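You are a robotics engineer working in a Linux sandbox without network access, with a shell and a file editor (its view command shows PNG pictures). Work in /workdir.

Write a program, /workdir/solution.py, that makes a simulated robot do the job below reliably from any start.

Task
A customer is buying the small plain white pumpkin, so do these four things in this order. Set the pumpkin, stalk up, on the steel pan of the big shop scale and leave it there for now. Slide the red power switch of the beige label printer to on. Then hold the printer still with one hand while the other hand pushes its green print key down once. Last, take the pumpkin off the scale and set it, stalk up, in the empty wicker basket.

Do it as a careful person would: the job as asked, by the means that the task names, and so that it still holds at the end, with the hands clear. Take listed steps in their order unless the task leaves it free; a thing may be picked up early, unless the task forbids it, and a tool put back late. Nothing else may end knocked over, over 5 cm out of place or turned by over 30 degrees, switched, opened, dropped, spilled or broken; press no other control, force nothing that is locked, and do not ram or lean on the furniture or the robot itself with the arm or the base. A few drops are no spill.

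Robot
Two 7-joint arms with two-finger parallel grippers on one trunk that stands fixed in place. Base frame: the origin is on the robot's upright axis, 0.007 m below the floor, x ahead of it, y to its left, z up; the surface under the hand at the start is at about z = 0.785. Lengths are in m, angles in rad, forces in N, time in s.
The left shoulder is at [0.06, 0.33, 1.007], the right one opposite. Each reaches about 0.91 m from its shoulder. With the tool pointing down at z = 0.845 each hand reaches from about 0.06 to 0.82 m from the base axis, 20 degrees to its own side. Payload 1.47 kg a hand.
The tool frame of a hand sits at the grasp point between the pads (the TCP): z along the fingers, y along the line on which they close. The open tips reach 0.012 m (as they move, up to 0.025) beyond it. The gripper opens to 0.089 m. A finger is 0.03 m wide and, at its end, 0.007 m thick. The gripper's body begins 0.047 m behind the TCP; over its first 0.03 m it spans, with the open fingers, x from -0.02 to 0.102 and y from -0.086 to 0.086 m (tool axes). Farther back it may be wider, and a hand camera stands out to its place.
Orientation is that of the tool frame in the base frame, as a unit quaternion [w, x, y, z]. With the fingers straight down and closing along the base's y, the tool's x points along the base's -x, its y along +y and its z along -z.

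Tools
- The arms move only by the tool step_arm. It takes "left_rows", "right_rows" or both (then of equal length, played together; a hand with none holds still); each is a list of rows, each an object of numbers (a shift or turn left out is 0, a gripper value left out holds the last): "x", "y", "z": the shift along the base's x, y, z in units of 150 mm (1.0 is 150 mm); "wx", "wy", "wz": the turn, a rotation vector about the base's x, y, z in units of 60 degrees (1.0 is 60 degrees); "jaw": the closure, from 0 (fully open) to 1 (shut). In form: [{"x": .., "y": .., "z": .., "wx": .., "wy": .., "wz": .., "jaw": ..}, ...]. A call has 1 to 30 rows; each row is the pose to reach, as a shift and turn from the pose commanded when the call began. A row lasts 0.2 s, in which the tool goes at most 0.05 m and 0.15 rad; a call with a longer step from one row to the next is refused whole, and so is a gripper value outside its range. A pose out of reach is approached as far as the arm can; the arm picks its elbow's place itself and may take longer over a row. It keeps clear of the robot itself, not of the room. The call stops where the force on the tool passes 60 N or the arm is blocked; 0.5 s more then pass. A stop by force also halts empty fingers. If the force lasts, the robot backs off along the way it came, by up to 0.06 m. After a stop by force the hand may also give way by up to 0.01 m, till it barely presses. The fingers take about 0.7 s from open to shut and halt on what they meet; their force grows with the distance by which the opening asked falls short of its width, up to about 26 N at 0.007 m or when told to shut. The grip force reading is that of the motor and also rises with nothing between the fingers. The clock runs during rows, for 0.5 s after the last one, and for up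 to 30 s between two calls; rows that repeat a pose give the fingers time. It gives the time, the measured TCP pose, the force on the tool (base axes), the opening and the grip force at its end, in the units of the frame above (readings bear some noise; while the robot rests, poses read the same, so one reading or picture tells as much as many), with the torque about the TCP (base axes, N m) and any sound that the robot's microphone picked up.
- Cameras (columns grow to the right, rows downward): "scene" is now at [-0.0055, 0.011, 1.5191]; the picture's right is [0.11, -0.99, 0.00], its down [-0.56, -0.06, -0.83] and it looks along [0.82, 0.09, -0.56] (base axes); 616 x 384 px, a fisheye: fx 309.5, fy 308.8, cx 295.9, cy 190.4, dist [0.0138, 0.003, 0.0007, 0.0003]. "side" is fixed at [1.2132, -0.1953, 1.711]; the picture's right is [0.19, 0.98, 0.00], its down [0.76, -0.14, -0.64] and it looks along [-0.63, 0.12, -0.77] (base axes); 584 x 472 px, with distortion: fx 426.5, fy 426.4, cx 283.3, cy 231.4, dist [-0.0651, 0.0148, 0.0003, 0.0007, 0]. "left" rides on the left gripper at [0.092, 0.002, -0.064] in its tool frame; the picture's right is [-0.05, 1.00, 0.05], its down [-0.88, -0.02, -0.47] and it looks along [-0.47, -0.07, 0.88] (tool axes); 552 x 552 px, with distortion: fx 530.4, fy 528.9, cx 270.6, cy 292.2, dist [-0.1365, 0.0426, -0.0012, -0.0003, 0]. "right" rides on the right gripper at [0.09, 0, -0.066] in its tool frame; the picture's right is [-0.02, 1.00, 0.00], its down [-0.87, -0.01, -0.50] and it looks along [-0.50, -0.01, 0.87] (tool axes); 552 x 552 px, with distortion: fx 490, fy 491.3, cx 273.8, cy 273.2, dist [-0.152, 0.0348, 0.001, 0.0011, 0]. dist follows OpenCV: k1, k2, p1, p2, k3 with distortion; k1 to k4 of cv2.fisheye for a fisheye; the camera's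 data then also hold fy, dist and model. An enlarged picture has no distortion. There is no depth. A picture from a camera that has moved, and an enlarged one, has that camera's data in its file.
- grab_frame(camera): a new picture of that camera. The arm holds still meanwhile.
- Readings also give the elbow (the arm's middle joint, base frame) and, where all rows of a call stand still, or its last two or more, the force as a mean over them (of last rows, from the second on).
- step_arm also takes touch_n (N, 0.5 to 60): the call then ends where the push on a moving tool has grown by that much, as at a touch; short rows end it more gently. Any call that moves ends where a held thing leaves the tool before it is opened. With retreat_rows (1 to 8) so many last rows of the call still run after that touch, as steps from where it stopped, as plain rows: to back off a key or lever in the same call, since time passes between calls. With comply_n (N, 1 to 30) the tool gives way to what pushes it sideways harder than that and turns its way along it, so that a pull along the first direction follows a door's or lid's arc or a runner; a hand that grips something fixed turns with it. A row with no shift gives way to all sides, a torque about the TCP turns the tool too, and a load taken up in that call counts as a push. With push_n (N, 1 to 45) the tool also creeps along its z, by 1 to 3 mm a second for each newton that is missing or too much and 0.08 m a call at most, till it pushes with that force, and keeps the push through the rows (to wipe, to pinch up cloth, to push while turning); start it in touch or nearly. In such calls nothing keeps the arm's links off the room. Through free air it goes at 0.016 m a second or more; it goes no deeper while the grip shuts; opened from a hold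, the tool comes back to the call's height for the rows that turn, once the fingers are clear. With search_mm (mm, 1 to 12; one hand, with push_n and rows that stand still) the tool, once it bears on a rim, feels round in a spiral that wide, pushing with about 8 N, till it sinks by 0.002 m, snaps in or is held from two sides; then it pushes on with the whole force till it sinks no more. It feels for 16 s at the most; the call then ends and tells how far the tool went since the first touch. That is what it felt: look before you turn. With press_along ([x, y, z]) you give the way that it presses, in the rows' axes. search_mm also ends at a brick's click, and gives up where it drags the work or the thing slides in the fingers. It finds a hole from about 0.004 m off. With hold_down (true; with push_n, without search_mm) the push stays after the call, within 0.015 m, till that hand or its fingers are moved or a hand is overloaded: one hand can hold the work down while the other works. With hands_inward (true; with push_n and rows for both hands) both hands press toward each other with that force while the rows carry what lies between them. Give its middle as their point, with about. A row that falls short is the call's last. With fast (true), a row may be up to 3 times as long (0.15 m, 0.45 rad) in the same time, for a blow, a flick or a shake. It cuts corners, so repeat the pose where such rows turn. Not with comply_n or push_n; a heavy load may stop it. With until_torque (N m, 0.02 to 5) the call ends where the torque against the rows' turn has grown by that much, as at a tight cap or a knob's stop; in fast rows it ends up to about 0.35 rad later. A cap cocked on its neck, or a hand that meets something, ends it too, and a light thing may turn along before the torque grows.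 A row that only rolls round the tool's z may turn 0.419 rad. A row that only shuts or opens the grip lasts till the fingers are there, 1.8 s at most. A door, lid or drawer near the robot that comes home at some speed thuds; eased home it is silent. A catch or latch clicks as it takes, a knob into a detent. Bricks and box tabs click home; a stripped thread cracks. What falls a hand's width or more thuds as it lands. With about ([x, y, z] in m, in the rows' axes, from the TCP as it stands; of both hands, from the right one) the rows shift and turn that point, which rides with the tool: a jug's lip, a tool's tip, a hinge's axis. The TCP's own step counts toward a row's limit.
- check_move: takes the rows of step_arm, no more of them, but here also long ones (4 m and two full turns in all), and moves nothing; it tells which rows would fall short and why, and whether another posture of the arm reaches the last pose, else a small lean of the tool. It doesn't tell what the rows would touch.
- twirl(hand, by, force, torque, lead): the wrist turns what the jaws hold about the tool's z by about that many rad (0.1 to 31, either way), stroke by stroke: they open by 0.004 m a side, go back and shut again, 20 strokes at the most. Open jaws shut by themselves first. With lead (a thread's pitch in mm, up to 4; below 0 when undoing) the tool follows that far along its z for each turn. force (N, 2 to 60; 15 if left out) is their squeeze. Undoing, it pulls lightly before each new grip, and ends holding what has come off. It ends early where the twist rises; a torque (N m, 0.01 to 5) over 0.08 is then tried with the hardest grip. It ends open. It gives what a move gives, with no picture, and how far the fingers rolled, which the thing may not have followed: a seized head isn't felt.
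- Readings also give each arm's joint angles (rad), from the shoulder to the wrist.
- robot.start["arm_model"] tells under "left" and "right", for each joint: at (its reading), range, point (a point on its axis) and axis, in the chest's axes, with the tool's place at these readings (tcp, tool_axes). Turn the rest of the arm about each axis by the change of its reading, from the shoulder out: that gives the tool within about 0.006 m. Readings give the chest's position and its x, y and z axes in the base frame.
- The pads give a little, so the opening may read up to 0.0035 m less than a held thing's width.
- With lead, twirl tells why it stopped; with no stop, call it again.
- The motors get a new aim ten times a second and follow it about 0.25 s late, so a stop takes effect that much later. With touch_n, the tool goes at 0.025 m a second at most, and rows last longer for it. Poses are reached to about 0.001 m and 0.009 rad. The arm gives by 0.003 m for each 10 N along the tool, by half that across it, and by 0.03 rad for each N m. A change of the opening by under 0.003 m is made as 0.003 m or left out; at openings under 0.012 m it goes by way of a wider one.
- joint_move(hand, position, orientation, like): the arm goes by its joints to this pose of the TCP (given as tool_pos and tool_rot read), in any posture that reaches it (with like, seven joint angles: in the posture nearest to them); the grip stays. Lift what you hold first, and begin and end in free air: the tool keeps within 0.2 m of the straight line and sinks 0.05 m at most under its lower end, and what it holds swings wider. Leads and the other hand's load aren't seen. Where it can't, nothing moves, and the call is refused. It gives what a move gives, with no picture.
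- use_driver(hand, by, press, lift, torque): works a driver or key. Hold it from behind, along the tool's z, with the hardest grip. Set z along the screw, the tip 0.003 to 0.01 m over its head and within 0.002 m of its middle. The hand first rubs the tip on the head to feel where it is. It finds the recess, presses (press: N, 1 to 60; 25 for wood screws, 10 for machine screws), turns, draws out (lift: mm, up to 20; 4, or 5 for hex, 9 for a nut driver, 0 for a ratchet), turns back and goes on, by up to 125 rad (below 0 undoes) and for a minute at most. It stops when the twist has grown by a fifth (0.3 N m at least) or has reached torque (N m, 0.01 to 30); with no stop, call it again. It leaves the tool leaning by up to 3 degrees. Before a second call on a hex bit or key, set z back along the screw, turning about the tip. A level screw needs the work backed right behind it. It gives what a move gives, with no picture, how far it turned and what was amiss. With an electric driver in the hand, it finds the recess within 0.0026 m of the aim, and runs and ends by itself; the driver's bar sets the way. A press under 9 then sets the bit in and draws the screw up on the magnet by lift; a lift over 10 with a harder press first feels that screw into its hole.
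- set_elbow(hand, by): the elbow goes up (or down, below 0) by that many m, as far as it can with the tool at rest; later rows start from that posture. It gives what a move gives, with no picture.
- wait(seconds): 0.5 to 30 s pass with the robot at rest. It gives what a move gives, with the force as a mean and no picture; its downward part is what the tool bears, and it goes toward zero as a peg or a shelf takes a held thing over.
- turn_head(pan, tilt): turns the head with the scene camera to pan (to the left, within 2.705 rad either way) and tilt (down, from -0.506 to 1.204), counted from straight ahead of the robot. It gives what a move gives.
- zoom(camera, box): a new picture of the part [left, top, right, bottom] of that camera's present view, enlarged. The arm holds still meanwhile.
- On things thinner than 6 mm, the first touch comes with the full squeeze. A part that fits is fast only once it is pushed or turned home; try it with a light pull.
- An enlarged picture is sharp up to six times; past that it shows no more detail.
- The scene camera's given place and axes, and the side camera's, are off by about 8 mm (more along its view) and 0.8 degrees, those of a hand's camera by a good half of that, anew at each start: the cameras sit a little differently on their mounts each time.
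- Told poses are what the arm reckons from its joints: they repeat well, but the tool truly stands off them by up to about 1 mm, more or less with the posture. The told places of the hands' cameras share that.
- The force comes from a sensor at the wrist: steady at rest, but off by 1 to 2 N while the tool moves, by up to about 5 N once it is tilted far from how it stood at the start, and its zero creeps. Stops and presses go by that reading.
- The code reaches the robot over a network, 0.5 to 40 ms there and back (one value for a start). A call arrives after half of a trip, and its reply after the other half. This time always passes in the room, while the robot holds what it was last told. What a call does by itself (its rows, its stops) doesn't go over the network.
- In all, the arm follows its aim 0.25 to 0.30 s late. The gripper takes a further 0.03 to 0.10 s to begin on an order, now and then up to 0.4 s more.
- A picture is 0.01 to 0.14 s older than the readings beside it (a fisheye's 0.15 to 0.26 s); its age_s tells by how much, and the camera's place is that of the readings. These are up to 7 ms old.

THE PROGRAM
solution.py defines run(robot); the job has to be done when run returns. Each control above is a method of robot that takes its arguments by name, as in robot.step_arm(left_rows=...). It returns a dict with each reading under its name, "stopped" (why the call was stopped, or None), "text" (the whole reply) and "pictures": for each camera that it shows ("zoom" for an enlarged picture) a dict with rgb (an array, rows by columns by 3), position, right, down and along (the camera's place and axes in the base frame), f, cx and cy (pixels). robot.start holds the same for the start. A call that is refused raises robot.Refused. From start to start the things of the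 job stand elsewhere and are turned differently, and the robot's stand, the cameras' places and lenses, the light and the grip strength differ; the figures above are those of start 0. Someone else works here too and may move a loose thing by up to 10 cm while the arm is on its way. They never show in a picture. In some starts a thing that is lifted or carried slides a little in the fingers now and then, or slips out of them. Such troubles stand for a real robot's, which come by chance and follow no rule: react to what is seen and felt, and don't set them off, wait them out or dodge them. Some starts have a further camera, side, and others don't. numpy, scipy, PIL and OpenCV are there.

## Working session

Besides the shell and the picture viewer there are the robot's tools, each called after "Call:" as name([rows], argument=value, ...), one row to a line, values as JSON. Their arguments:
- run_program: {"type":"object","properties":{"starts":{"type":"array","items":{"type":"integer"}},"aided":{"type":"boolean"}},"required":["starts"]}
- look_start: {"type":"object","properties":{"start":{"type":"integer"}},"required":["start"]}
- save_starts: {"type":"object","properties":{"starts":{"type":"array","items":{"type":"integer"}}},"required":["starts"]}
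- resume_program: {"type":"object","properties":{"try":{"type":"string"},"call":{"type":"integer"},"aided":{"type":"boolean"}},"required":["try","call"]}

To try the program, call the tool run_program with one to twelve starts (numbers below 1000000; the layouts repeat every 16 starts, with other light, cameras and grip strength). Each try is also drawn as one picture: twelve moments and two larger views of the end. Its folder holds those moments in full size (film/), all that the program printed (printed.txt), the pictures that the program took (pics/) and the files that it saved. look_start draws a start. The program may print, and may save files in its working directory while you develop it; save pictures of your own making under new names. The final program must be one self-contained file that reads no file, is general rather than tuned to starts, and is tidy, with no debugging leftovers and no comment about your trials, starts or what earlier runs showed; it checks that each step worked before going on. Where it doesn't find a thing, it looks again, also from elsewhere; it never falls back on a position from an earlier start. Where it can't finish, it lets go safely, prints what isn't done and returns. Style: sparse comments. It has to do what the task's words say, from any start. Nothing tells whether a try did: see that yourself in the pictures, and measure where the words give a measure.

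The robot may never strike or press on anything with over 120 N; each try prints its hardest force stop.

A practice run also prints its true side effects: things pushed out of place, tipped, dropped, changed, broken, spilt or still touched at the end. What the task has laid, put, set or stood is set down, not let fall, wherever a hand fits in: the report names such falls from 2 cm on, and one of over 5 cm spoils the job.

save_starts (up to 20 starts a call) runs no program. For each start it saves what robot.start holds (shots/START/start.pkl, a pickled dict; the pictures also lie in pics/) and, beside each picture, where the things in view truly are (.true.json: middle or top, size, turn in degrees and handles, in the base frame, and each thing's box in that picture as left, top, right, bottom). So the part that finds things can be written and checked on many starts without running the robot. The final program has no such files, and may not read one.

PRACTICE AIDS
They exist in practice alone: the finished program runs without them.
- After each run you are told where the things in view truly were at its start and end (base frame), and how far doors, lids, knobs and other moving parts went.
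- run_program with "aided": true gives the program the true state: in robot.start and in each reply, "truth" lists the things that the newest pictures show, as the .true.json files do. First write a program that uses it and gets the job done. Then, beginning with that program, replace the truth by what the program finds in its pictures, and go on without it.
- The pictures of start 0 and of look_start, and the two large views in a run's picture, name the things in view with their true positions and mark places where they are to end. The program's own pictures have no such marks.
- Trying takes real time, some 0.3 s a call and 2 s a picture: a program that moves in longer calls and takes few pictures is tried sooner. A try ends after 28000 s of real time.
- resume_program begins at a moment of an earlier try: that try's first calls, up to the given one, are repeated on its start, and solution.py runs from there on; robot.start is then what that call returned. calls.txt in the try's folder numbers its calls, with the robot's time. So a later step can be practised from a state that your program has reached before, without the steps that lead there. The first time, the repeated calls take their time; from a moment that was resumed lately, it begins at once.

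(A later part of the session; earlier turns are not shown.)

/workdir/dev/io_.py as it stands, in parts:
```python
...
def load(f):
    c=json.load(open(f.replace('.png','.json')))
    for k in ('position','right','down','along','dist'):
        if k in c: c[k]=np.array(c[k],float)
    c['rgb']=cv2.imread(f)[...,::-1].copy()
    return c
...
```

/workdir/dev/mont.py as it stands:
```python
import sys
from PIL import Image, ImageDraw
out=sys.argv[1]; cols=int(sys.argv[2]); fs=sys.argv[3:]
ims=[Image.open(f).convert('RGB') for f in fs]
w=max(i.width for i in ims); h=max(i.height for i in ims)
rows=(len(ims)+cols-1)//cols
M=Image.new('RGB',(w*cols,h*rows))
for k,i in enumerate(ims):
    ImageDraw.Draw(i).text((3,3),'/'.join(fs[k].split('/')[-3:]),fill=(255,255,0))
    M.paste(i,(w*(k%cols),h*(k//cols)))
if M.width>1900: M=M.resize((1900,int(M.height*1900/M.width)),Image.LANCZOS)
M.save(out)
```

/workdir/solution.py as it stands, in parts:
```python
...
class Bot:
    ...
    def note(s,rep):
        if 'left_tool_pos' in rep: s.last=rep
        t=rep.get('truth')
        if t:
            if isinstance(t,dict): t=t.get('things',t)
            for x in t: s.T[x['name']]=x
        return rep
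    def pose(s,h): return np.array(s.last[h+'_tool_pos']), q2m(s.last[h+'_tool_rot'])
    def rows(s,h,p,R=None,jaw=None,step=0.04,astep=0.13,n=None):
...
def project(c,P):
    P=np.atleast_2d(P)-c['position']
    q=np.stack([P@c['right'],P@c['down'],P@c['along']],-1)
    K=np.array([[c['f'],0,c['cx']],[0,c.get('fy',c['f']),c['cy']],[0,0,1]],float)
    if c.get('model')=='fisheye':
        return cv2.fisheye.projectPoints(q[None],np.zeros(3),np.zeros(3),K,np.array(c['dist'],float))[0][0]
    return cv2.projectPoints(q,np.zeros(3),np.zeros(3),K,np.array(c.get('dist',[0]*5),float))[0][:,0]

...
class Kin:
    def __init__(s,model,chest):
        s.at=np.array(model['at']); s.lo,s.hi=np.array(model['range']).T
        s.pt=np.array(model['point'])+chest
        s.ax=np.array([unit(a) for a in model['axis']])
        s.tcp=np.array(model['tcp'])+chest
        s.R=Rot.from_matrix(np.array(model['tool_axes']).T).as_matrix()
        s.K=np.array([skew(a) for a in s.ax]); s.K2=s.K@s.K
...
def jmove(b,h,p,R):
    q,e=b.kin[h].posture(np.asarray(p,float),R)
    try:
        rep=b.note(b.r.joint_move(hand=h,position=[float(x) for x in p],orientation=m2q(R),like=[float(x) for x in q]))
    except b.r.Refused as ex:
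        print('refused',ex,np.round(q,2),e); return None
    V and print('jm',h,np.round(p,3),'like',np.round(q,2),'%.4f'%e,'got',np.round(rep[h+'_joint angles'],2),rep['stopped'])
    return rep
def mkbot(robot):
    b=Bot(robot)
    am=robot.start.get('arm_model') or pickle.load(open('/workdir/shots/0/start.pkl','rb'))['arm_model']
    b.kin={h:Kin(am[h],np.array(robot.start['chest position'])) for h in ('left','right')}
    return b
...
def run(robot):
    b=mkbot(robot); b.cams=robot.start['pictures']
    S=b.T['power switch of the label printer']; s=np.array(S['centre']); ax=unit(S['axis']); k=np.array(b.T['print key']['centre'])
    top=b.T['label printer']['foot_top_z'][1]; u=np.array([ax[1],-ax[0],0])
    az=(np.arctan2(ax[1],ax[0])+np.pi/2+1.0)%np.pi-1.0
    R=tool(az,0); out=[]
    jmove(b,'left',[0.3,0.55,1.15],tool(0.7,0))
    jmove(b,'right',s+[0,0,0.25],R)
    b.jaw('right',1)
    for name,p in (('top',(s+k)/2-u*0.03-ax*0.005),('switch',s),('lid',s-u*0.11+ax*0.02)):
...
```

Call:
run_program(starts=[0,13,36], aided=true)

```text
start 0: the program ran to its end; ended at 80 s after 65 calls; force stops 0; side effects: none; picture: runs/007_start0/film.png
truly, at the start (base frame, m): white pumpkin middle [0.413, -0.33, 0.818], turned -29.0 degrees; shop scale pan top [0.831, -0.178, 0.893], turned -90.0 degrees; power switch of the label printer middle [0.428, -0.141, 0.872], slid to 0.0 (shut 0.0, open 0.016); label printer middle [0.38, -0.098, 0.824], turned 93.0 degrees; print key middle [0.423, -0.065, 0.871], slid to -0.0 (shut 0.0, open 0.004); basket top [0.335, 0.287, 0.794], turned 90.0 degrees; lid of the label printer middle [0.326, -0.101, 0.867], turned to -0.0 degrees (shut 0.0, open 105.0); wicker basket middle [0.335, 0.287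, 0.847], turned 90.0 degrees; ink pad middle [0.574, 0.108, 0.793], turned -132.0 degrees; rubber stamp middle [0.563, 0.227, 0.825], turned -35.0 degrees; order card middle [0.548, -0.047, 0.786], turned -101.0 degrees; lid of the ink pad middle [0.629, 0.059, 0.787], turned to 180.0 degrees (shut 0.0, open 180.0)
truly, at the end (base frame, m): white pumpkin middle [0.413, -0.33, 0.818], turned -29.0 degrees; power switch of the label printer middle [0.434, -0.116, 0.872], slid to 0.0014 (shut 0.0, open 0.016); label printer middle [0.381, -0.08, 0.824], turned 100.0 degrees; print key middle [0.421, -0.041, 0.871], slid to -0.0 (shut 0.0, open 0.004); basket top [0.335, 0.287, 0.794], turned 90.0 degrees; lid of the label printer middle [0.328, -0.089, 0.867], turned to -0.0 degrees (shut 0.0, open 105.0); order card middle [0.548, -0.047, 0.786], turned -101.0 degrees; ink pad middle [0.574, 0.108, 0.793], turned -132.0 degrees; lid of the ink pad middle [0.629, 0.059, 0.787], turned to 180.0 degrees (shut 0.0, open 180.0); shop scale tare button middle [0.664, -0.24, 0.851], slid to -0.0 (shut 0.0, open 0.002); rubber stamp middle [0.563, 0.227, 0.825], turned -35.0 degrees; lid middle [0.605, 0.661, 0.894], turned -90.0 degrees; wicker basket middle [0.335, 0.287, 0.847], turned 90.0 degrees; enamel mug middle [0.554, 0.407, 0.826], turned -4.0 degrees
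truly, parts that move: power switch of the label printer slides from 0 (shut) to 16 (open) mm: 0 at the start, 0 to 1.6 on the way, 1.4 at the end; print key slides from 0 (shut) to 4 (open) mm: -0 at the start, -0 to 4.1 on the way, -0 at the end; lid of the label printer turns from 0 (shut) to 105 (open) degrees: -0 at the start, -0 to -0 on the way, -0 at the end; lid of the ink pad turns from 0 (shut) to 180 (open) degrees: 180 at the start, 180 to 180 on the way, 180 at the end; shop scale tare button slides from 0 (shut) to 2 (open) mm: -0 at the start, -0 to -0 on the way, -0 at the end
top 0.0239 [0.2, -0.3, 0.8] switch 0.0425 [0.5, -0.3, 0.8] lid 0.0312 [0.0, -0.1, 0.3] -15.2:-0.3 -12.8:-0.7 -12.2:-3.0 -12.1:-6.9 -10.2:-7.7 -8.9:-9.2 -6.3:-9.0 -4.9:-9.2 -2.7:-8.8 -1.0:-9.1 1.3:-8.8 3.5:-8.7 4.5:-10.2 6.8:-8.9 9.0:-9.1 11.2:-8.6 13.1:-8.8 
key 40.3:0.2 39.3:0.1 38.3:0.4 37.5:0.1 36.2:0.1 35.2:0.1 34.4:0.3 33.6:0.1 32.2:0.0 31.2:-0.1 30.4:0.2 29.2:0.1 28.1:0.3 28.1:0.3 26.9:0.5 26.1:0.7 24.9:1.2 heard: click 24.3:1.5 24.2:4.7 24.2:4.7 24.1:6.9 24.1:8.7

start 13: the program ran to its end; ended at 78 s after 62 calls; force stops 0; side effects: none; picture: runs/007_start13/film.png
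truly, at the start (base frame, m): white pumpkin middle [0.35, -0.344, 0.744], turned 169.0 degrees; shop scale pan top [0.81, -0.154, 0.813], turned -86.0 degrees; power switch of the label printer middle [0.369, -0.124, 0.794], slid to -0.0 (shut 0.0, open 0.015); label printer middle [0.317, -0.094, 0.75], turned 105.0 degrees; print key middle [0.35, -0.056, 0.793], slid to -0.0 (shut 0.0, open 0.004); basket top [0.347, 0.282, 0.722], turned -86.0 degrees; lid of the label printer middle [0.27, -0.107, 0.79], turned to -0.0 degrees (shut 0.0, open 105.0); rubber stamp middle [0.511, 0.203, 0.751], turned -54.0 degrees; wicker basket middle [0.347, 0.282, 0.771], turned -86.0 degrees; lid middle [0.508, -0.528, 0.814], turned -136.0 degrees; ink pad middle [0.584, 0.115, 0.722], turned -57.0 degrees; order card middle [0.545, -0.048, 0.715], turned -97.0 degrees
truly, at the end (base frame, m): white pumpkin middle [0.35, -0.344, 0.744], turned 169.0 degrees; shop scale pan top [0.81, -0.154, 0.813], turned -86.0 degrees; power switch of the label printer middle [0.369, -0.096, 0.794], slid to 0.015 (shut 0.0, open 0.015); label printer middle [0.321, -0.086, 0.75], turned 111.0 degrees; print key middle [0.35, -0.044, 0.793], slid to -0.0 (shut 0.0, open 0.004); basket top [0.347, 0.282, 0.722], turned -86.0 degrees; lid of the label printer middle [0.275, -0.103, 0.79], turned to -0.0 degrees (shut 0.0, open 105.0); order card middle [0.545, -0.048, 0.715], turned -97.0 degrees; rubber stamp middle [0.511, 0.203, 0.751], turned -54.0 degrees; ink pad middle [0.584, 0.115, 0.722], turned -57.0 degrees; wicker basket middle [0.347, 0.282, 0.771], turned -86.0 degrees; shop scale tare button middle [0.661, -0.219, 0.775], slid to -0.0 (shut 0.0, open 0.002); lid of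 the ink pad middle [0.641, 0.152, 0.717], turned to 180.0 degrees (shut 0.0, open 180.0)
truly, parts that move: power switch of the label printer slides from 0 (shut) to 15 (open) mm: -0 at the start, -0 to 15 on the way, 15 at the end; print key slides from 0 (shut) to 4 (open) mm: -0 at the start, -0 to 3.7 on the way, -0 at the end; lid of the label printer turns from 0 (shut) to 105 (open) degrees: -0 at the start, -0 to -0 on the way, -0 at the end; shop scale tare button slides from 0 (shut) to 2 (open) mm: -0 at the start, -0 to -0 on the way, -0 at the end; lid of the ink pad turns from 0 (shut) to 180 (open) degrees: 180 at the start, 180 to 180 on the way, 180 at the end
top 0.0245 [-0.2, 0.2, 0.2] switch 0.0412 [0.2, 0.2, -0.1] lid 0.0312 [-0.1, 0.3, 0.4] -17.5:-3.9 -15.8:-3.9 -13.1:-4.1 -12.0:-4.1 -9.4:-4.1 -8.2:-4.1 -5.6:-4.3 -4.2:-4.0 -2.3:-5.4 -2.0:-8.4 0.5:-8.5 0.8:-11.2 3.8:-7.7 4.6:-11.0 7.9:-7.3 8.5:-11.3 9.6:-12.6 
key 40.5:-0.2 39.4:-0.2 38.3:-0.1 37.4:-0.2 36.3:-0.2 36.0:0.2 34.8:0.9 34.4:1.5 33.4:1.7 heard: click 32.1:2.6 31.8:4.9 31.8:5.3 31.8:7.6 31.7:10.1 31.7:12.4 31.6:14.7 31.6:16.9 31.6:19.4 31.5:21.9

start 36: the program ran to its end; ended at 79 s after 65 calls; force stops 0; side effects: none; picture: runs/007_start36/film.png
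truly, at the start (base frame, m): white pumpkin middle [0.439, -0.294, 0.741], turned -26.0 degrees; shop scale pan top [0.795, -0.1, 0.809], turned -94.0 degrees; power switch of the label printer middle [0.332, 0.096, 0.79], slid to 0.0 (shut 0.0, open 0.015); label printer middle [0.375, 0.057, 0.746], turned -87.0 degrees; print key middle [0.335, 0.027, 0.789], slid to -0.0 (shut 0.0, open 0.004); basket top [0.396, 0.387, 0.719], turned -94.0 degrees; flask cup middle [0.685, 0.256, 0.926], turned -140.0 degrees; lid of the label printer middle [0.423, 0.059, 0.786], turned to -0.0 degrees (shut 0.0, open 105.0); shop scale tare button middle [0.64, -0.145, 0.771], slid to -0.0 (shut 0.0, open 0.002); vacuum flask middle [0.685, 0.256, 0.829], turned -140.0 degrees; wicker basket middle [0.396, 0.387, 0.767], turned -94.0 degrees; rubber stamp middle [0.567, 0.281, 0.748], turned -13.0 degrees; striped squash middle [0.61, -0.349, 0.747], turned -97.0 degrees; ink pad middle [0.561, 0.156, 0.718], turned -102.0 degrees; price ticket middle [0.669, -0.254, 0.712], turned -14.0 degrees; order card middle [0.549, 0.037, 0.712], turned -105.0 degrees
truly, at the end (base frame, m): white pumpkin middle [0.439, -0.294, 0.741], turned -26.0 degrees; shop scale pan top [0.795, -0.1, 0.809], turned -94.0 degrees; power switch of the label printer middle [0.33, 0.058, 0.79], slid to 0.0148 (shut 0.0, open 0.015); label printer middle [0.375, 0.038, 0.746], turned -81.0 degrees; print key middle [0.339, 0.004, 0.789], slid to -0.0 (shut 0.0, open 0.004); basket top [0.396, 0.387, 0.719], turned -94.0 degrees; lid of the label printer middle [0.423, 0.045, 0.786], turned to -0.0 degrees (shut 0.0, open 105.0); order card middle [0.549, 0.037, 0.712], turned -105.0 degrees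; ink pad middle [0.561, 0.156, 0.718], turned -102.0 degrees; shop scale tare button middle [0.64, -0.145, 0.771], slid to -0.0 (shut 0.0, open 0.002); lid of the ink pad middle [0.627, 0.141, 0.713], turned to 180.0 degrees (shut 0.0, open 180.0); rubber stamp middle [0.567, 0.281, 0.748], turned -13.0 degrees; flask cup middle [0.685, 0.256, 0.926], turned -140.0 degrees; wicker basket middle [0.396, 0.387, 0.767], turned -94.0 degrees; vacuum flask middle [0.685, 0.256, 0.829], turned -140.0 degrees
truly, parts that move: power switch of the label printer slides from 0 (shut) to 15 (open) mm: 0 at the start, 0 to 14.8 on the way, 14.8 at the end; print key slides from 0 (shut) to 4 (open) mm: -0 at the start, -0 to 3.7 on the way, -0 at the end; lid of the label printer turns from 0 (shut) to 105 (open) degrees: -0 at the start, -0 to -0 on the way, -0 at the end; shop scale tare button slides from 0 (shut) to 2 (open) mm: -0 at the start, -0 to -0 on the way, -0 at the end; lid of the ink pad turns from 0 (shut) to 180 (open) degrees: 180 at the start, 180 to 180 on the way, 180 at the end
top 0.0248 [-0.3, 0.0, 0.1] switch 0.0414 [0.0, 0.1, 0.5] lid 0.0313 [-0.1, -0.3, 0.7] -17.6:-2.1 -14.8:-2.2 -12.9:-2.1 -10.9:-1.8 -8.9:-2.0 -7.0:-1.9 -5.0:-1.9 -3.2:-2.1 -1.3:-2.8 0.8:-2.4 2.7:-2.4 5.0:-1.8 6.4:-3.0 8.9:-3.0 10.6:-3.1 13.2:-3.4 14.3:-3.3 
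key 41.1:0.0 40.1:0.4 39.1:0.1 38.0:0.2 36.9:0.3 36.0:0.8 35.3:0.8 34.2:1.0 33.7:1.2 32.4:1.4 heard: click 32.1:1.8 30.7:1.6 30.5:1.6 29.8:2.5 27.8:1.2 27.5:1.4 25.7:0.9 heard: click 24.9:2.1 24.9:4.4 24.9:6.8 24.9:7.8 24.9:11.1
```

```bash
cd /workdir
mkdir -p src && cat > src/1_core.py <<'E'
"""Weigh the white pumpkin, switch the label printer on, print, and put the pumpkin in the basket."""
import itertools
from dataclasses import dataclass, replace

import cv2
import numpy as np
from scipy import ndimage
from scipy.optimize import least_squares, minimize
from scipy.spatial import cKDTree
from scipy.spatial.transform import Rotation

UP = np.array([0.0, 0.0, 1.0])


class Trouble(Exception):
    """A step could not be done."""


# ---------------------------------------------------------------- geometry

def unit(v):
    return np.asarray(v, float) / np.linalg.norm(v)


def turn(vector):
    return cv2.Rodrigues(np.asarray(vector, float))[0]


def turn_between(start, end):
    return Rotation.from_matrix(end @ start.T).as_rotvec()


def yawed(angle):
    return turn([0, 0, angle])


def heading(v):
    return float(np.arctan2(v[1], v[0]))


def wrap(angle):
    return (angle + np.pi) % (2 * np.pi) - np.pi


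def at_height(p, z):
    return np.array([p[0], p[1], z])


def apart(a, b):
    return float(np.hypot(a[0] - b[0], a[1] - b[1]))


def pointing(azimuth, tilt):
    """Tool axes with the fingers tilted from straight down toward azimuth, the camera on that side."""
    return yawed(azimuth) @ turn([0, -tilt, 0]) @ np.diag([1.0, -1.0, -1.0])


def line(start, end, step, turn_step):
    """Evenly spaced poses after start, up to end."""
    shift, spin = end[0] - start[0], turn_between(start[1], end[1])
    n = int(np.ceil(max(1, np.linalg.norm(shift) / step, np.linalg.norm(spin) / turn_step) - 1e-6))
    return [(start[0] + shift * i / n, turn(spin * i / n) @ start[1]) for i in range(1, n + 1)]


def polyline(poses, step, turn_step):
    return [pose for a, b in zip(poses, poses[1:]) for pose in line(a, b, step, turn_step)]


# ---------------------------------------------------------------- arms

def both_sides(balls):
    return balls + [(x, -y, z, r) for x, y, z, r in balls]


# The hand as balls (x, y, z, radius) in the tool frame.
PALM = both_sides([(0, .02, -.075, .03)]) + [
    (0, 0, -.11, .047), (0, 0, -.15, .047), (0, 0, -.19, .047), (0, 0, -.245, .055),
    (.098, 0, -.076, .028), (.065, 0, -.11, .015)]
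OPEN_HAND = np.array(PALM + both_sides([
    (.008, .047, .005, .008), (-.008, .047, .005, .008), (0, .048, -.012, .014),
    (0, .056, -.033, .017), (0, .067, -.052, .019), (0, .045, -.08, .02)]))
SHUT_HAND = np.array(PALM + both_sides([(0, .017, -.03, .02), (0, .022, -.055, .022)])
                     + [(.007, 0, .016, .011), (-.007, 0, .016, .011), (0, 0, -.002, .018)])
SHUT_TIP = np.array([(x, y, .0245) for x in (-.015, .015) for y in (-.007, .007)])
OPEN_TIPS = np.array([(x, y, .0125) for x in (-.015, .015) for y in (-.0515, .0515)])


def placed(balls, pose):
    return np.column_stack([pose[0] + balls[:, :3] @ pose[1].T, balls[:, 3]])


def gap_between(a, b):
    return float((np.linalg.norm(a[:, None, :3] - b[:, :3], axis=2) - a[:, None, 3] - b[:, 3]).min())


class Chain:
    """Kinematics of one arm."""

    def __init__(self, model, chest):
        self.rest = np.array(model["at"])
        self.low, self.high = np.array(model["range"]).T + [[.04], [-.04]]
        self.points = np.array(model["point"]) + chest
        self.axes = np.array([unit(a) for a in model["axis"]])
        self.tcp = np.array(model["tcp"]) + chest
        self.tool = Rotation.from_matrix(np.array(model["tool_axes"]).T).as_matrix()
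        self.shoulder, elbow, wrist = self.points[[0, 3, 5]]
        self.length = np.linalg.norm(elbow - self.shoulder) + np.linalg.norm(wrist - elbow)
        offset = (self.tcp - wrist) @ self.tool
        self.wrist_back, self.wrist_aside = offset[2], np.hypot(*offset[:2])

    def forward(self, q):
        rot, shift, points, axes = np.eye(3), np.zeros(3), np.empty((7, 3)), np.empty((7, 3))
        for i, angle in enumerate(q - self.rest):
            points[i], axes[i] = rot @ self.points[i] + shift, rot @ self.axes[i]
            rot = rot @ turn(self.axes[i] * angle)
            shift = points[i] - rot @ self.points[i]
        return rot @ self.tcp + shift, rot @ self.tool, points, axes

    def spare_reach(self, pose):
        z = pose[1][:, 2]
        v = pose[0] - self.wrist_back * z - self.shoulder
        return self.length - np.hypot(v @ z, np.linalg.norm(v - (v @ z) * z) - self.wrist_aside)

    def solve(self, pose, q, elbow_up=0.0):
        q = np.array(q, float)
        for i in range(50):
            p, rot, points, axes = self.forward(q)
            error = np.r_[pose[0] - p, .3 * cv2.Rodrigues(pose[1] @ rot.T)[0][:, 0]]
            jac = np.vstack([np.cross(axes, p - points).T, .3 * axes.T])
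            inverse = jac.T @ np.linalg.inv(jac @ jac.T + 1e-4 * np.eye(6))
            wish = -np.eye(7)[2] * q[2] * elbow_up * (i < 35)
            change = inverse @ (error - jac @ wish) + wish
            q = np.clip(q + change * min(1, .4 / (abs(change).max() + 1e-9)), self.low, self.high)
            if abs(change).max() < 3e-3:
                break
        return q if np.linalg.norm(error) < .002 else None

    def posture(self, pose):
        """Elbow-up joint angles for a pose, or None."""
        if self.spare_reach(pose) < .004:
            return None
        out = heading(pose[0] - self.wrist_back * pose[1][:, 2] - self.shoulder)
        sense = self.axes[0, 2]
        roll = wrap(out - heading(np.cross(UP, pose[1][:, 1])))
        return self.solve(pose, [sense * out, 0, 0, 1.8, 0, 1.3, sense * roll], elbow_up=.5)

    def follow(self, poses, q):
        """Joint angles along a path, or None where it can't be followed."""
        angles = []
        for pose in poses:
            q = self.solve(pose, q) if self.spare_reach(pose) > .004 else None
            if q is None:
                return None
            angles.append(q)
        return angles

    def balls(self, q, hand):
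        p, rot, points, _ = self.forward(q)
        limbs = np.vstack([np.linspace(points[0], points[3], 5), np.linspace(points[3], points[5], 7)])
        return np.vstack([placed(hand, (p, rot)), np.column_stack([limbs, np.full(12, .065)])])


class Arm:
    """One arm with its gripper and camera."""

    def __init__(self, robot, name, readings):
        self.robot, self.name, self.readings = robot, name, readings
        self.side = 1 if name == "left" else -1
        self.chain = Chain(readings["arm_model"][name], np.array(readings["chest position"]))
        self.aim = p, rot = self.pose
        self.mount = np.zeros(6)
        self.views = [View(readings["pictures"][name], self.mount)]
        self.lens_place = (self.views[0].place - p) @ rot
        self.lens_axis = self.views[0].axes[:, 2] @ rot

    def read(self, what):
        return np.array(self.readings[f"{self.name}_{what}"], float)

    @property
    def pose(self):
        return self.read("tool_pos"), Rotation.from_quat(np.roll(self.read("tool_rot"), -1)).as_matrix()

    @property
    def angles(self):
        return self.read("joint angles")

    def play(self, rows, **options):
        reply = self.robot.step_arm(**{f"{self.name}_rows": rows}, **options)
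        self.readings.update(reply)
        if reply["stopped"] or "push_n" in options:
            self.aim = self.pose
        return reply["stopped"]

    def row(self, pose):
        values = np.r_[(pose[0] - self.aim[0]) / .15, turn_between(self.aim[1], pose[1]) / (np.pi / 3)]
        return dict(zip(("x", "y", "z", "wx", "wy", "wz"), values.tolist()))

    def move(self, *poses, step=.04, turn_step=.13, **options):
        """Go through the poses along straight lines; returns why it stopped, or None."""
        path = polyline([self.aim, *poses], step, turn_step)
        for i in range(0, len(path), 22):
            part = path[i:i + 22]
            stopped = self.play([self.row(pose) for pose in part], **options)
            if stopped:
                return stopped
            self.aim = part[-1]
        return None

    def shift(self, by, **options):
        return self.move((self.aim[0] + by, self.aim[1]), **options)

    def swing(self, pose):
        """Go to a pose by the joints, ending with the elbow up."""
        q = self.chain.posture(pose)
        if q is None:
            raise Trouble(f"the {self.name} arm has no posture for a pose on its way")
        quaternion = np.roll(Rotation.from_matrix(pose[1]).as_quat(), 1)
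        self.readings.update(self.robot.joint_move(
            hand=self.name, position=pose[0].tolist(), orientation=quaternion.tolist(), like=q.tolist()))
        self.aim = pose
        if self.readings["stopped"]:
            self.aim = self.pose
            raise Trouble(f"the {self.name} arm was stopped on its way")

    def jaw(self, closure):
        self.play([{"jaw": closure}] * 2)
        return float(self.read("width"))

    def steady_force(self):
        self.play([{"z": 0.0}] * 4)
        return self.read("mean force")

    def look(self):
        self.readings.update(self.robot.wait(seconds=.5))
        self.views.append(View(self.robot.grab_frame(camera=self.name)["pictures"][self.name], self.mount))
        return self.views[-1]

    def viewing(self, eye, target, azimuth):
        """The tool pose that puts the camera at eye, looking at target."""
        rot = pointing(azimuth, .52)
        now, wanted = rot @ self.lens_axis, unit(np.subtract(target, eye))
        axis = np.cross(now, wanted)
        rot = turn(axis / np.sinc(np.arccos(np.clip(now @ wanted, -1, 1)) / np.pi)) @ rot
        return np.asarray(eye) - rot @ self.lens_place, rot


# ---------------------------------------------------------------- pictures

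class View:
    """A hand camera's picture, freed of distortion. mount is that camera's correction, shared by its views."""

    def __init__(self, picture, mount):
        self.mount = mount
        self.told_place = np.array(picture["position"], float)
        self.told_axes = np.column_stack([picture[k] for k in ("right", "down", "along")])
        lens = np.array([[picture["f"], 0, picture["cx"]],
                         [0, picture.get("fy", picture["f"]), picture["cy"]], [0, 0, 1]], float)
        border = 24
        self.lens = lens + [[0, 0, border], [0, 0, border], [0, 0, 0]]
        rows, columns = picture["rgb"].shape[:2]
        tools = cv2.fisheye if picture.get("model") == "fisheye" else cv2
        u, v = tools.initUndistortRectifyMap(lens, np.array(picture.get("dist", [0] * 5), float), np.eye(3),
                                             self.lens, (columns + 2 * border, rows + 2 * border), cv2.CV_32FC1)
        self.rgb = cv2.remap(np.asarray(picture["rgb"], np.uint8), u, v, cv2.INTER_CUBIC,
                             borderMode=cv2.BORDER_REPLICATE)
        self.valid = (u > 1) & (u < columns - 2) & (v > 1) & (v < rows - 2)

    @property
    def place(self):
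        return self.told_place + self.told_axes @ self.mount[:3]

    @property
    def axes(self):
        return self.told_axes @ turn(self.mount[3:])

    def project(self, points):
        q = (np.asarray(points) - self.place) @ self.axes @ self.lens.T
        return q[..., :2] / np.maximum(q[..., 2:], 1e-3)

    def rays(self, pixels):
        pixels = np.asarray(pixels, float)
        return np.concatenate([pixels, np.ones_like(pixels[..., :1])], -1) @ (self.axes @ np.linalg.inv(self.lens)).T

    def on_plane(self, pixels, z):
        rays, place = self.rays(pixels), self.place
        return place + rays * (z - place[2]) / rays[..., 2:]

    def flatten(self, image, corner, cell, shape):
        """image as seen on the level plane through corner; rows run along x, columns along y."""
        plane = np.column_stack([[0, cell, 0], [cell, 0, 0], corner - self.place])
        return cv2.warpPerspective(image, self.lens @ self.axes.T @ plane, shape[::-1],
                                   flags=cv2.INTER_LINEAR | cv2.WARP_INVERSE_MAP)


E
cat > dev/survey_run.py <<'E'
STATIONS = [((.50, .53, 1.43), (.56, .55), .9), ((.37, .46, 1.46), (.38, .50), .3), ((.56, .34, 1.42), (.66, .33), .2),
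            ((.42, .27, 1.46), (.38, .27), -.3), ((.52, .14, 1.42), (.68, .08), -.5), ((.38, .08, 1.44), (.36, .05), -1.2)]
def run(robot):
    import pickle
    rd=dict(robot.start); arms=[Arm(robot,n,rd) for n in ('right','left')]
    T={t['name']:t for t in robot.start['truth']}
    poses={a:[a.viewing(np.array(e)*[1,a.side,1],[t[0],t[1]*a.side,.78],az*a.side) for e,t,az in STATIONS] for a in arms}
    for a in arms:
        a.move((at_height(a.aim[0],max(a.aim[0][2],1.18)),a.aim[1])); a.swing(poses[a][0])
    for a in arms:
        for p in poses[a]:
            st=a.move(p); a.look()
            if st or np.linalg.norm(a.pose[0]-p[0])>.002: print(a.name,st,a.pose[0]-p[0],a.angles,a.chain.spare_reach(p))
        a.swing(poses[a][1])
    a=arms[0]
    c=np.array(T['white pumpkin']['centre']); az=heading(c-a.chain.shoulder)
    p=a.viewing(c+[0,0,.45],c,az); a.swing(p)
    a.move(a.viewing(c+[0,0,.30],c,az)); a.look()
    a.move(p)
    c=(np.array(T['print key']['centre'])+T['power switch of the label printer']['centre'])/2; az=heading(c-a.chain.shoulder)
    a.swing(a.viewing(c+[0,0,.40],c,az)); a.move(a.viewing(c+[0,0,.27],c,az)); a.look()
E
cat src/1_core.py dev/survey_run.py > solution.py; python3 - <<'E'
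import pickle,sys,time
sys.path.insert(0,'/workdir')
from solution import *
rd=pickle.load(open('/workdir/shots/0/start.pkl','rb'))
for n in ('right','left'):
    a=Arm(None,n,rd); print(a.chain.length,a.chain.wrist_back,a.chain.wrist_aside,a.lens_place,a.lens_axis)
    for e,t,az in STATIONS:
        p=a.viewing(np.array(e)*[1,a.side,1],[t[0],t[1]*a.side,.78],az*a.side); t0=time.time(); q=a.chain.posture(p)
        print(np.round(p[0],3),'%.3f'%a.chain.spare_reach(p),None if q is None else q.round(2),'%.4f'%(time.time()-t0))
import glob
L=[]
for f in glob.glob('/workdir/shots/*/start.pkl'):
    rd=pickle.load(open(f,'rb'))
    for n in ('right','left'):
        a=Arm(None,n,rd); c=rd['pictures'][n]; L.append([*a.lens_place,*a.lens_axis,c['f'],c['cx'],c['cy'],c['dist'][0],*c['rgb'].shape[:2],c['model']=='radial',a.chain.spare_reach((at_height(a.aim[0],1.18),a.aim[1]))])
np.set_printoptions(suppress=True,precision=3,linewidth=200); print(np.min(L,0),np.max(L,0),sep='\n')
E
```

```text
0.6487726667270154 0.2468075654631194 0.07602424370007307 [ 0.09023517 -0.00085308 -0.06661791] [-0.49972155 -0.00556431  0.86621414]
[ 0.481 -0.499  1.324] 0.099 [-0.21 -0.28 -0.    1.51 -0.34  1.41  0.67] 0.0009
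[ 0.328 -0.454  1.356] 0.121 [-0.46 -0.67 -0.    1.65  0.04  1.61 -0.17] 0.0008
[ 0.532 -0.331  1.312] 0.128 [ 0.06 -0.36 -0.    1.68 -0.14  1.16  0.28] 0.0006
[ 0.372 -0.285  1.36 ] 0.092 [ 0.05 -0.52 -0.    1.48  0.12  1.72 -0.2 ] 0.0007
[ 0.508 -0.153  1.309] 0.155 [ 0.35 -0.42 -0.    1.82  0.09  0.96 -0.18] 0.0006
[ 0.362 -0.118  1.336] 0.102 [ 0.33 -0.4  -0.01  1.52  0.44  1.67 -0.74] 0.0006
0.6488128984609507 0.24677003552494362 0.07606431204591355 [ 0.09269554  0.00225799 -0.06370446] [-0.46936682 -0.06617793  0.88053318]
[0.48  0.49  1.327] 0.098 [-0.23 -0.29  0.    1.51 -0.26  1.4   0.67] 0.0007
[0.323 0.446 1.359] 0.111 [-0.51 -0.64 -0.    1.59  0.12  1.68 -0.17] 0.0008
[0.526 0.324 1.314] 0.124 [ 0.03 -0.36  0.    1.66 -0.04  1.19  0.25] 0.0006
[0.363 0.281 1.363] 0.083 [ 0.01 -0.48 -0.01  1.42  0.2   1.8  -0.19] 0.0007
[0.498 0.152 1.31 ] 0.148 [ 0.31 -0.41  0.    1.78  0.18  1.04 -0.22] 0.0006
[0.354 0.122 1.339] 0.090 [ 0.3  -0.36 -0.01  1.44  0.48  1.78 -0.72] 0.0007
[  0.083  -0.007  -0.067  -0.584  -0.07    0.811 431.7   259.4   259.4    -0.195 552.    552.      1.      0.033]
[  0.096   0.006  -0.059  -0.441   0.067   0.897 548.1   292.6   292.2    -0.119 552.    552.      1.      0.204]
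```

Call:
run_program(starts=[2,6,14,19], aided=true)

```text
start 2: the program ran to its end; ended at 61 s after 51 calls; force stops 0; side effects: none; picture: runs/008_start2/film.png
truly, at the start (base frame, m): white pumpkin middle [0.458, -0.196, 0.754], turned 92.0 degrees; shop scale pan top [0.777, -0.153, 0.825], turned -89.0 degrees; power switch of the label printer middle [0.235, -0.104, 0.805], slid to 0.0 (shut 0.0, open 0.015); label printer middle [0.275, -0.15, 0.76], turned -94.0 degrees; print key middle [0.23, -0.176, 0.804], slid to -0.0 (shut 0.0, open 0.004); basket top [0.287, 0.234, 0.731], turned -92.0 degrees; lid of the label printer middle [0.325, -0.153, 0.801], turned to -0.0 degrees (shut 0.0, open 105.0); onion squash middle [0.497, -0.414, 0.786], turned -94.0 degrees; ink pad middle [0.495, 0.12, 0.73], turned -101.0 degrees; flask cup middle [0.841, 0.134, 0.947], turned 50.0 degrees
truly, at the end (base frame, m): white pumpkin middle [0.458, -0.196, 0.754], turned 92.0 degrees; shop scale pan top [0.777, -0.153, 0.825], turned -89.0 degrees; power switch of the label printer middle [0.235, -0.104, 0.805], slid to 0.0 (shut 0.0, open 0.015); label printer middle [0.275, -0.15, 0.76], turned -94.0 degrees; print key middle [0.23, -0.176, 0.804], slid to -0.0 (shut 0.0, open 0.004); basket top [0.287, 0.234, 0.731], turned -92.0 degrees; lid of the label printer middle [0.325, -0.153, 0.801], turned to -0.0 degrees (shut 0.0, open 105.0); order card middle [0.51, -0.032, 0.724], turned -100.0 degrees; onion squash middle [0.497, -0.414, 0.786], turned -94.0 degrees
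truly, parts that move: power switch of the label printer slides from 0 (shut) to 15 (open) mm: 0 at the start, 0 to 0 on the way, 0 at the end; print key slides from 0 (shut) to 4 (open) mm: -0 at the start, -0 to -0 on the way, -0 at the end; lid of the label printer turns from 0 (shut) to 105 (open) degrees: -0 at the start, -0 to -0 on the way, -0 at the end; shop scale tare button slides from 0 (shut) to 2 (open) mm: -0 at the start, -0 to -0 on the way, -0 at the end; lid of the ink pad turns from 0 (shut) to 180 (open) degrees: 180 at the start, 180 to 180 on the way, 180 at the end

start 6: the program ran to its end; ended at 60 s after 51 calls; force stops 0; side effects: none; picture: runs/008_start6/film.png
truly, at the start (base frame, m): white pumpkin middle [0.275, -0.325, 0.815], turned -92.0 degrees; shop scale pan top [0.87, -0.114, 0.891], turned -96.0 degrees; power switch of the label printer middle [0.401, 0.128, 0.869], slid to 0.0 (shut 0.0, open 0.016); label printer middle [0.426, 0.068, 0.821], turned -112.0 degrees; print key middle [0.373, 0.057, 0.868], slid to -0.0 (shut 0.0, open 0.004); basket top [0.417, 0.455, 0.791], turned -92.0 degrees; lid of the label printer middle [0.476, 0.049, 0.865], turned to -0.0 degrees (shut 0.0, open 105.0)
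truly, at the end (base frame, m): white pumpkin middle [0.275, -0.325, 0.815], turned -92.0 degrees; shop scale pan top [0.87, -0.114, 0.891], turned -96.0 degrees; power switch of the label printer middle [0.401, 0.128, 0.869], slid to 0.0 (shut 0.0, open 0.016); label printer middle [0.426, 0.068, 0.821], turned -112.0 degrees; print key middle [0.373, 0.057, 0.868], slid to -0.0 (shut 0.0, open 0.004); basket top [0.417, 0.455, 0.791], turned -92.0 degrees; lid of the label printer middle [0.476, 0.049, 0.865], turned to -0.0 degrees (shut 0.0, open 105.0); order card middle [0.603, 0.049, 0.783], turned -107.0 degrees; ink pad middle [0.645, 0.182, 0.79], turned -69.0 degrees; rubber stamp middle [0.612, 0.327, 0.823], turned -64.0 degrees; shop scale tare button middle [0.696, -0.157, 0.849], slid to -0.0 (shut 0.0, open 0.002)
truly, parts that move: power switch of the label printer slides from 0 (shut) to 16 (open) mm: 0 at the start, 0 to 0 on the way, 0 at the end; print key slides from 0 (shut) to 4 (open) mm: -0 at the start, -0 to -0 on the way, -0 at the end; lid of the label printer turns from 0 (shut) to 105 (open) degrees: -0 at the start, -0 to -0 on the way, -0 at the end; shop scale tare button slides from 0 (shut) to 2 (open) mm: -0 at the start, -0 to -0 on the way, -0 at the end

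start 14: the program ran to its end; ended at 61 s after 51 calls; force stops 0; side effects: none; picture: runs/008_start14/film.png
truly, at the start (base frame, m): white pumpkin middle [0.507, -0.325, 0.822], turned 84.0 degrees; shop scale pan top [0.797, -0.26, 0.898], turned -95.0 degrees; power switch of the label printer middle [0.339, -0.156, 0.876], slid to 0.0 (shut 0.0, open 0.017); label printer middle [0.275, -0.143, 0.828], turned 123.0 degrees; print key middle [0.296, -0.092, 0.875], slid to -0.0 (shut 0.0, open 0.004); basket top [0.359, 0.291, 0.797], turned -95.0 degrees; flask cup middle [0.514, -0.513, 1.029], turned 91.0 degrees; lid of the label printer middle [0.229, -0.173, 0.872], turned to -0.0 degrees (shut 0.0, open 105.0); vacuum flask middle [0.514, -0.513, 0.92], turned 91.0 degrees; onion squash middle [0.316, -0.504, 0.857], turned -107.0 degrees; rubber stamp middle [0.53, 0.172, 0.83], turned -52.0 degrees; wicker basket middle [0.359, 0.291, 0.851], turned -95.0 degrees; ink pad middle [0.54, 0.038, 0.796], turned -59.0 degrees; shop scale tare button middle [0.623, -0.308, 0.856], slid to -0.0 (shut 0.0, open 0.002); lid of the ink pad middle [0.605, 0.076, 0.791], turned to 180.0 degrees (shut 0.0, open 180.0); order card middle [0.524, -0.102, 0.789], turned -106.0 degrees
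truly, at the end (base frame, m): white pumpkin middle [0.507, -0.325, 0.822], turned 84.0 degrees; shop scale pan top [0.797, -0.26, 0.898], turned -95.0 degrees; power switch of the label printer middle [0.339, -0.156, 0.876], slid to 0.0 (shut 0.0, open 0.017); label printer middle [0.275, -0.143, 0.828], turned 123.0 degrees; print key middle [0.296, -0.092, 0.875], slid to -0.0 (shut 0.0, open 0.004); basket top [0.359, 0.291, 0.797], turned -95.0 degrees; lid of the label printer middle [0.229, -0.173, 0.872], turned to -0.0 degrees (shut 0.0, open 105.0); order card middle [0.524, -0.102, 0.789], turned -106.0 degrees; ink pad middle [0.54, 0.038, 0.796], turned -59.0 degrees; onion squash middle [0.316, -0.504, 0.857], turned -107.0 degrees; shop scale tare button middle [0.623, -0.308, 0.856], slid to -0.0 (shut 0.0, open 0.002); flask cup middle [0.514, -0.513, 1.029], turned 91.0 degrees
truly, parts that move: power switch of the label printer slides from 0 (shut) to 17 (open) mm: 0 at the start, 0 to 0 on the way, 0 at the end; print key slides from 0 (shut) to 4 (open) mm: -0 at the start, -0 to -0 on the way, -0 at the end; lid of the label printer turns from 0 (shut) to 105 (open) degrees: -0 at the start, -0 to -0 on the way, -0 at the end; shop scale tare button slides from 0 (shut) to 2 (open) mm: -0 at the start, -0 to -0 on the way, -0 at the end; lid of the ink pad turns from 0 (shut) to 180 (open) degrees: 180 at the start, 180 to 180 on the way, 180 at the end

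start 19: the program ran to its end; ended at 61 s after 51 calls; force stops 0; side effects: none; picture: runs/008_start19/film.png
truly, at the start (base frame, m): white pumpkin middle [0.333, -0.283, 0.744], turned -2.0 degrees; shop scale pan top [0.789, -0.222, 0.813], turned -92.0 degrees; power switch of the label printer middle [0.286, -0.118, 0.794], slid to -0.0 (shut 0.0, open 0.015); label printer middle [0.329, -0.16, 0.749], turned -89.0 degrees; print key middle [0.288, -0.189, 0.793], slid to -0.0 (shut 0.0, open 0.004); basket top [0.351, 0.297, 0.721], turned 88.0 degrees; lid of the label printer middle [0.379, -0.159, 0.79], turned to -0.0 degrees (shut 0.0, open 105.0); ink pad middle [0.526, 0.044, 0.721], turned -135.0 degrees; lid of the ink pad middle [0.574, -0.005, 0.716], turned to 179.9 degrees (shut 0.0, open 180.0); order card middle [0.533, -0.09, 0.714], turned -103.0 degrees; rubber stamp middle [0.538, 0.16, 0.751], turned -79.0 degrees; full label roll middle [0.662, 0.034, 0.742], turned -110.0 degrees; shop scale tare button middle [0.632, -0.273, 0.775], slid to -0.0 (shut 0.0, open 0.002); sponge middle [0.623, 0.202, 0.729]
truly, at the end (base frame, m): white pumpkin middle [0.333, -0.283, 0.744], turned -2.0 degrees; shop scale pan top [0.789, -0.222, 0.813], turned -92.0 degrees; power switch of the label printer middle [0.286, -0.118, 0.794], slid to -0.0 (shut 0.0, open 0.015); label printer middle [0.329, -0.16, 0.749], turned -89.0 degrees; print key middle [0.288, -0.189, 0.793], slid to -0.0 (shut 0.0, open 0.004); basket top [0.351, 0.297, 0.721], turned 88.0 degrees; lid of the label printer middle [0.379, -0.159, 0.79], turned to -0.0 degrees (shut 0.0, open 105.0); order card middle [0.533, -0.09, 0.714],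 turned -103.0 degrees; ink pad middle [0.526, 0.044, 0.721], turned -135.0 degrees; shop scale tare button middle [0.632, -0.273, 0.775], slid to -0.0 (shut 0.0, open 0.002)
truly, parts that move: power switch of the label printer slides from 0 (shut) to 15 (open) mm: -0 at the start, -0 to -0 on the way, -0 at the end; print key slides from 0 (shut) to 4 (open) mm: -0 at the start, -0 to -0 on the way, -0 at the end; lid of the label printer turns from 0 (shut) to 105 (open) degrees: -0 at the start, -0 to -0 on the way, -0 at the end; lid of the ink pad turns from 0 (shut) to 180 (open) degrees: 179.9 at the start, 179.9 to 179.9 on the way, 179.9 at the end; shop scale tare button slides from 0 (shut) to 2 (open) mm: -0 at the start, -0 to -0 on the way, -0 at the end
```

```bash
cd /workdir; ls runs/008_start6/pics/*.png | xargs -n1 basename | tr '\n' ' '; python3 dev/mont.py dev/m.png 7 $(ls runs/008_start{14,6}/pics/*.png | grep -v /000_)
```

```text
000_left.png 000_right.png 000_scene.png 000_side.png 009_right.png 012_right.png 016_right.png 019_right.png 023_right.png 026_right.png 031_left.png 034_left.png 038_left.png 041_left.png 045_left.png 048_left.png 054_right.png 061_right.png 
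```

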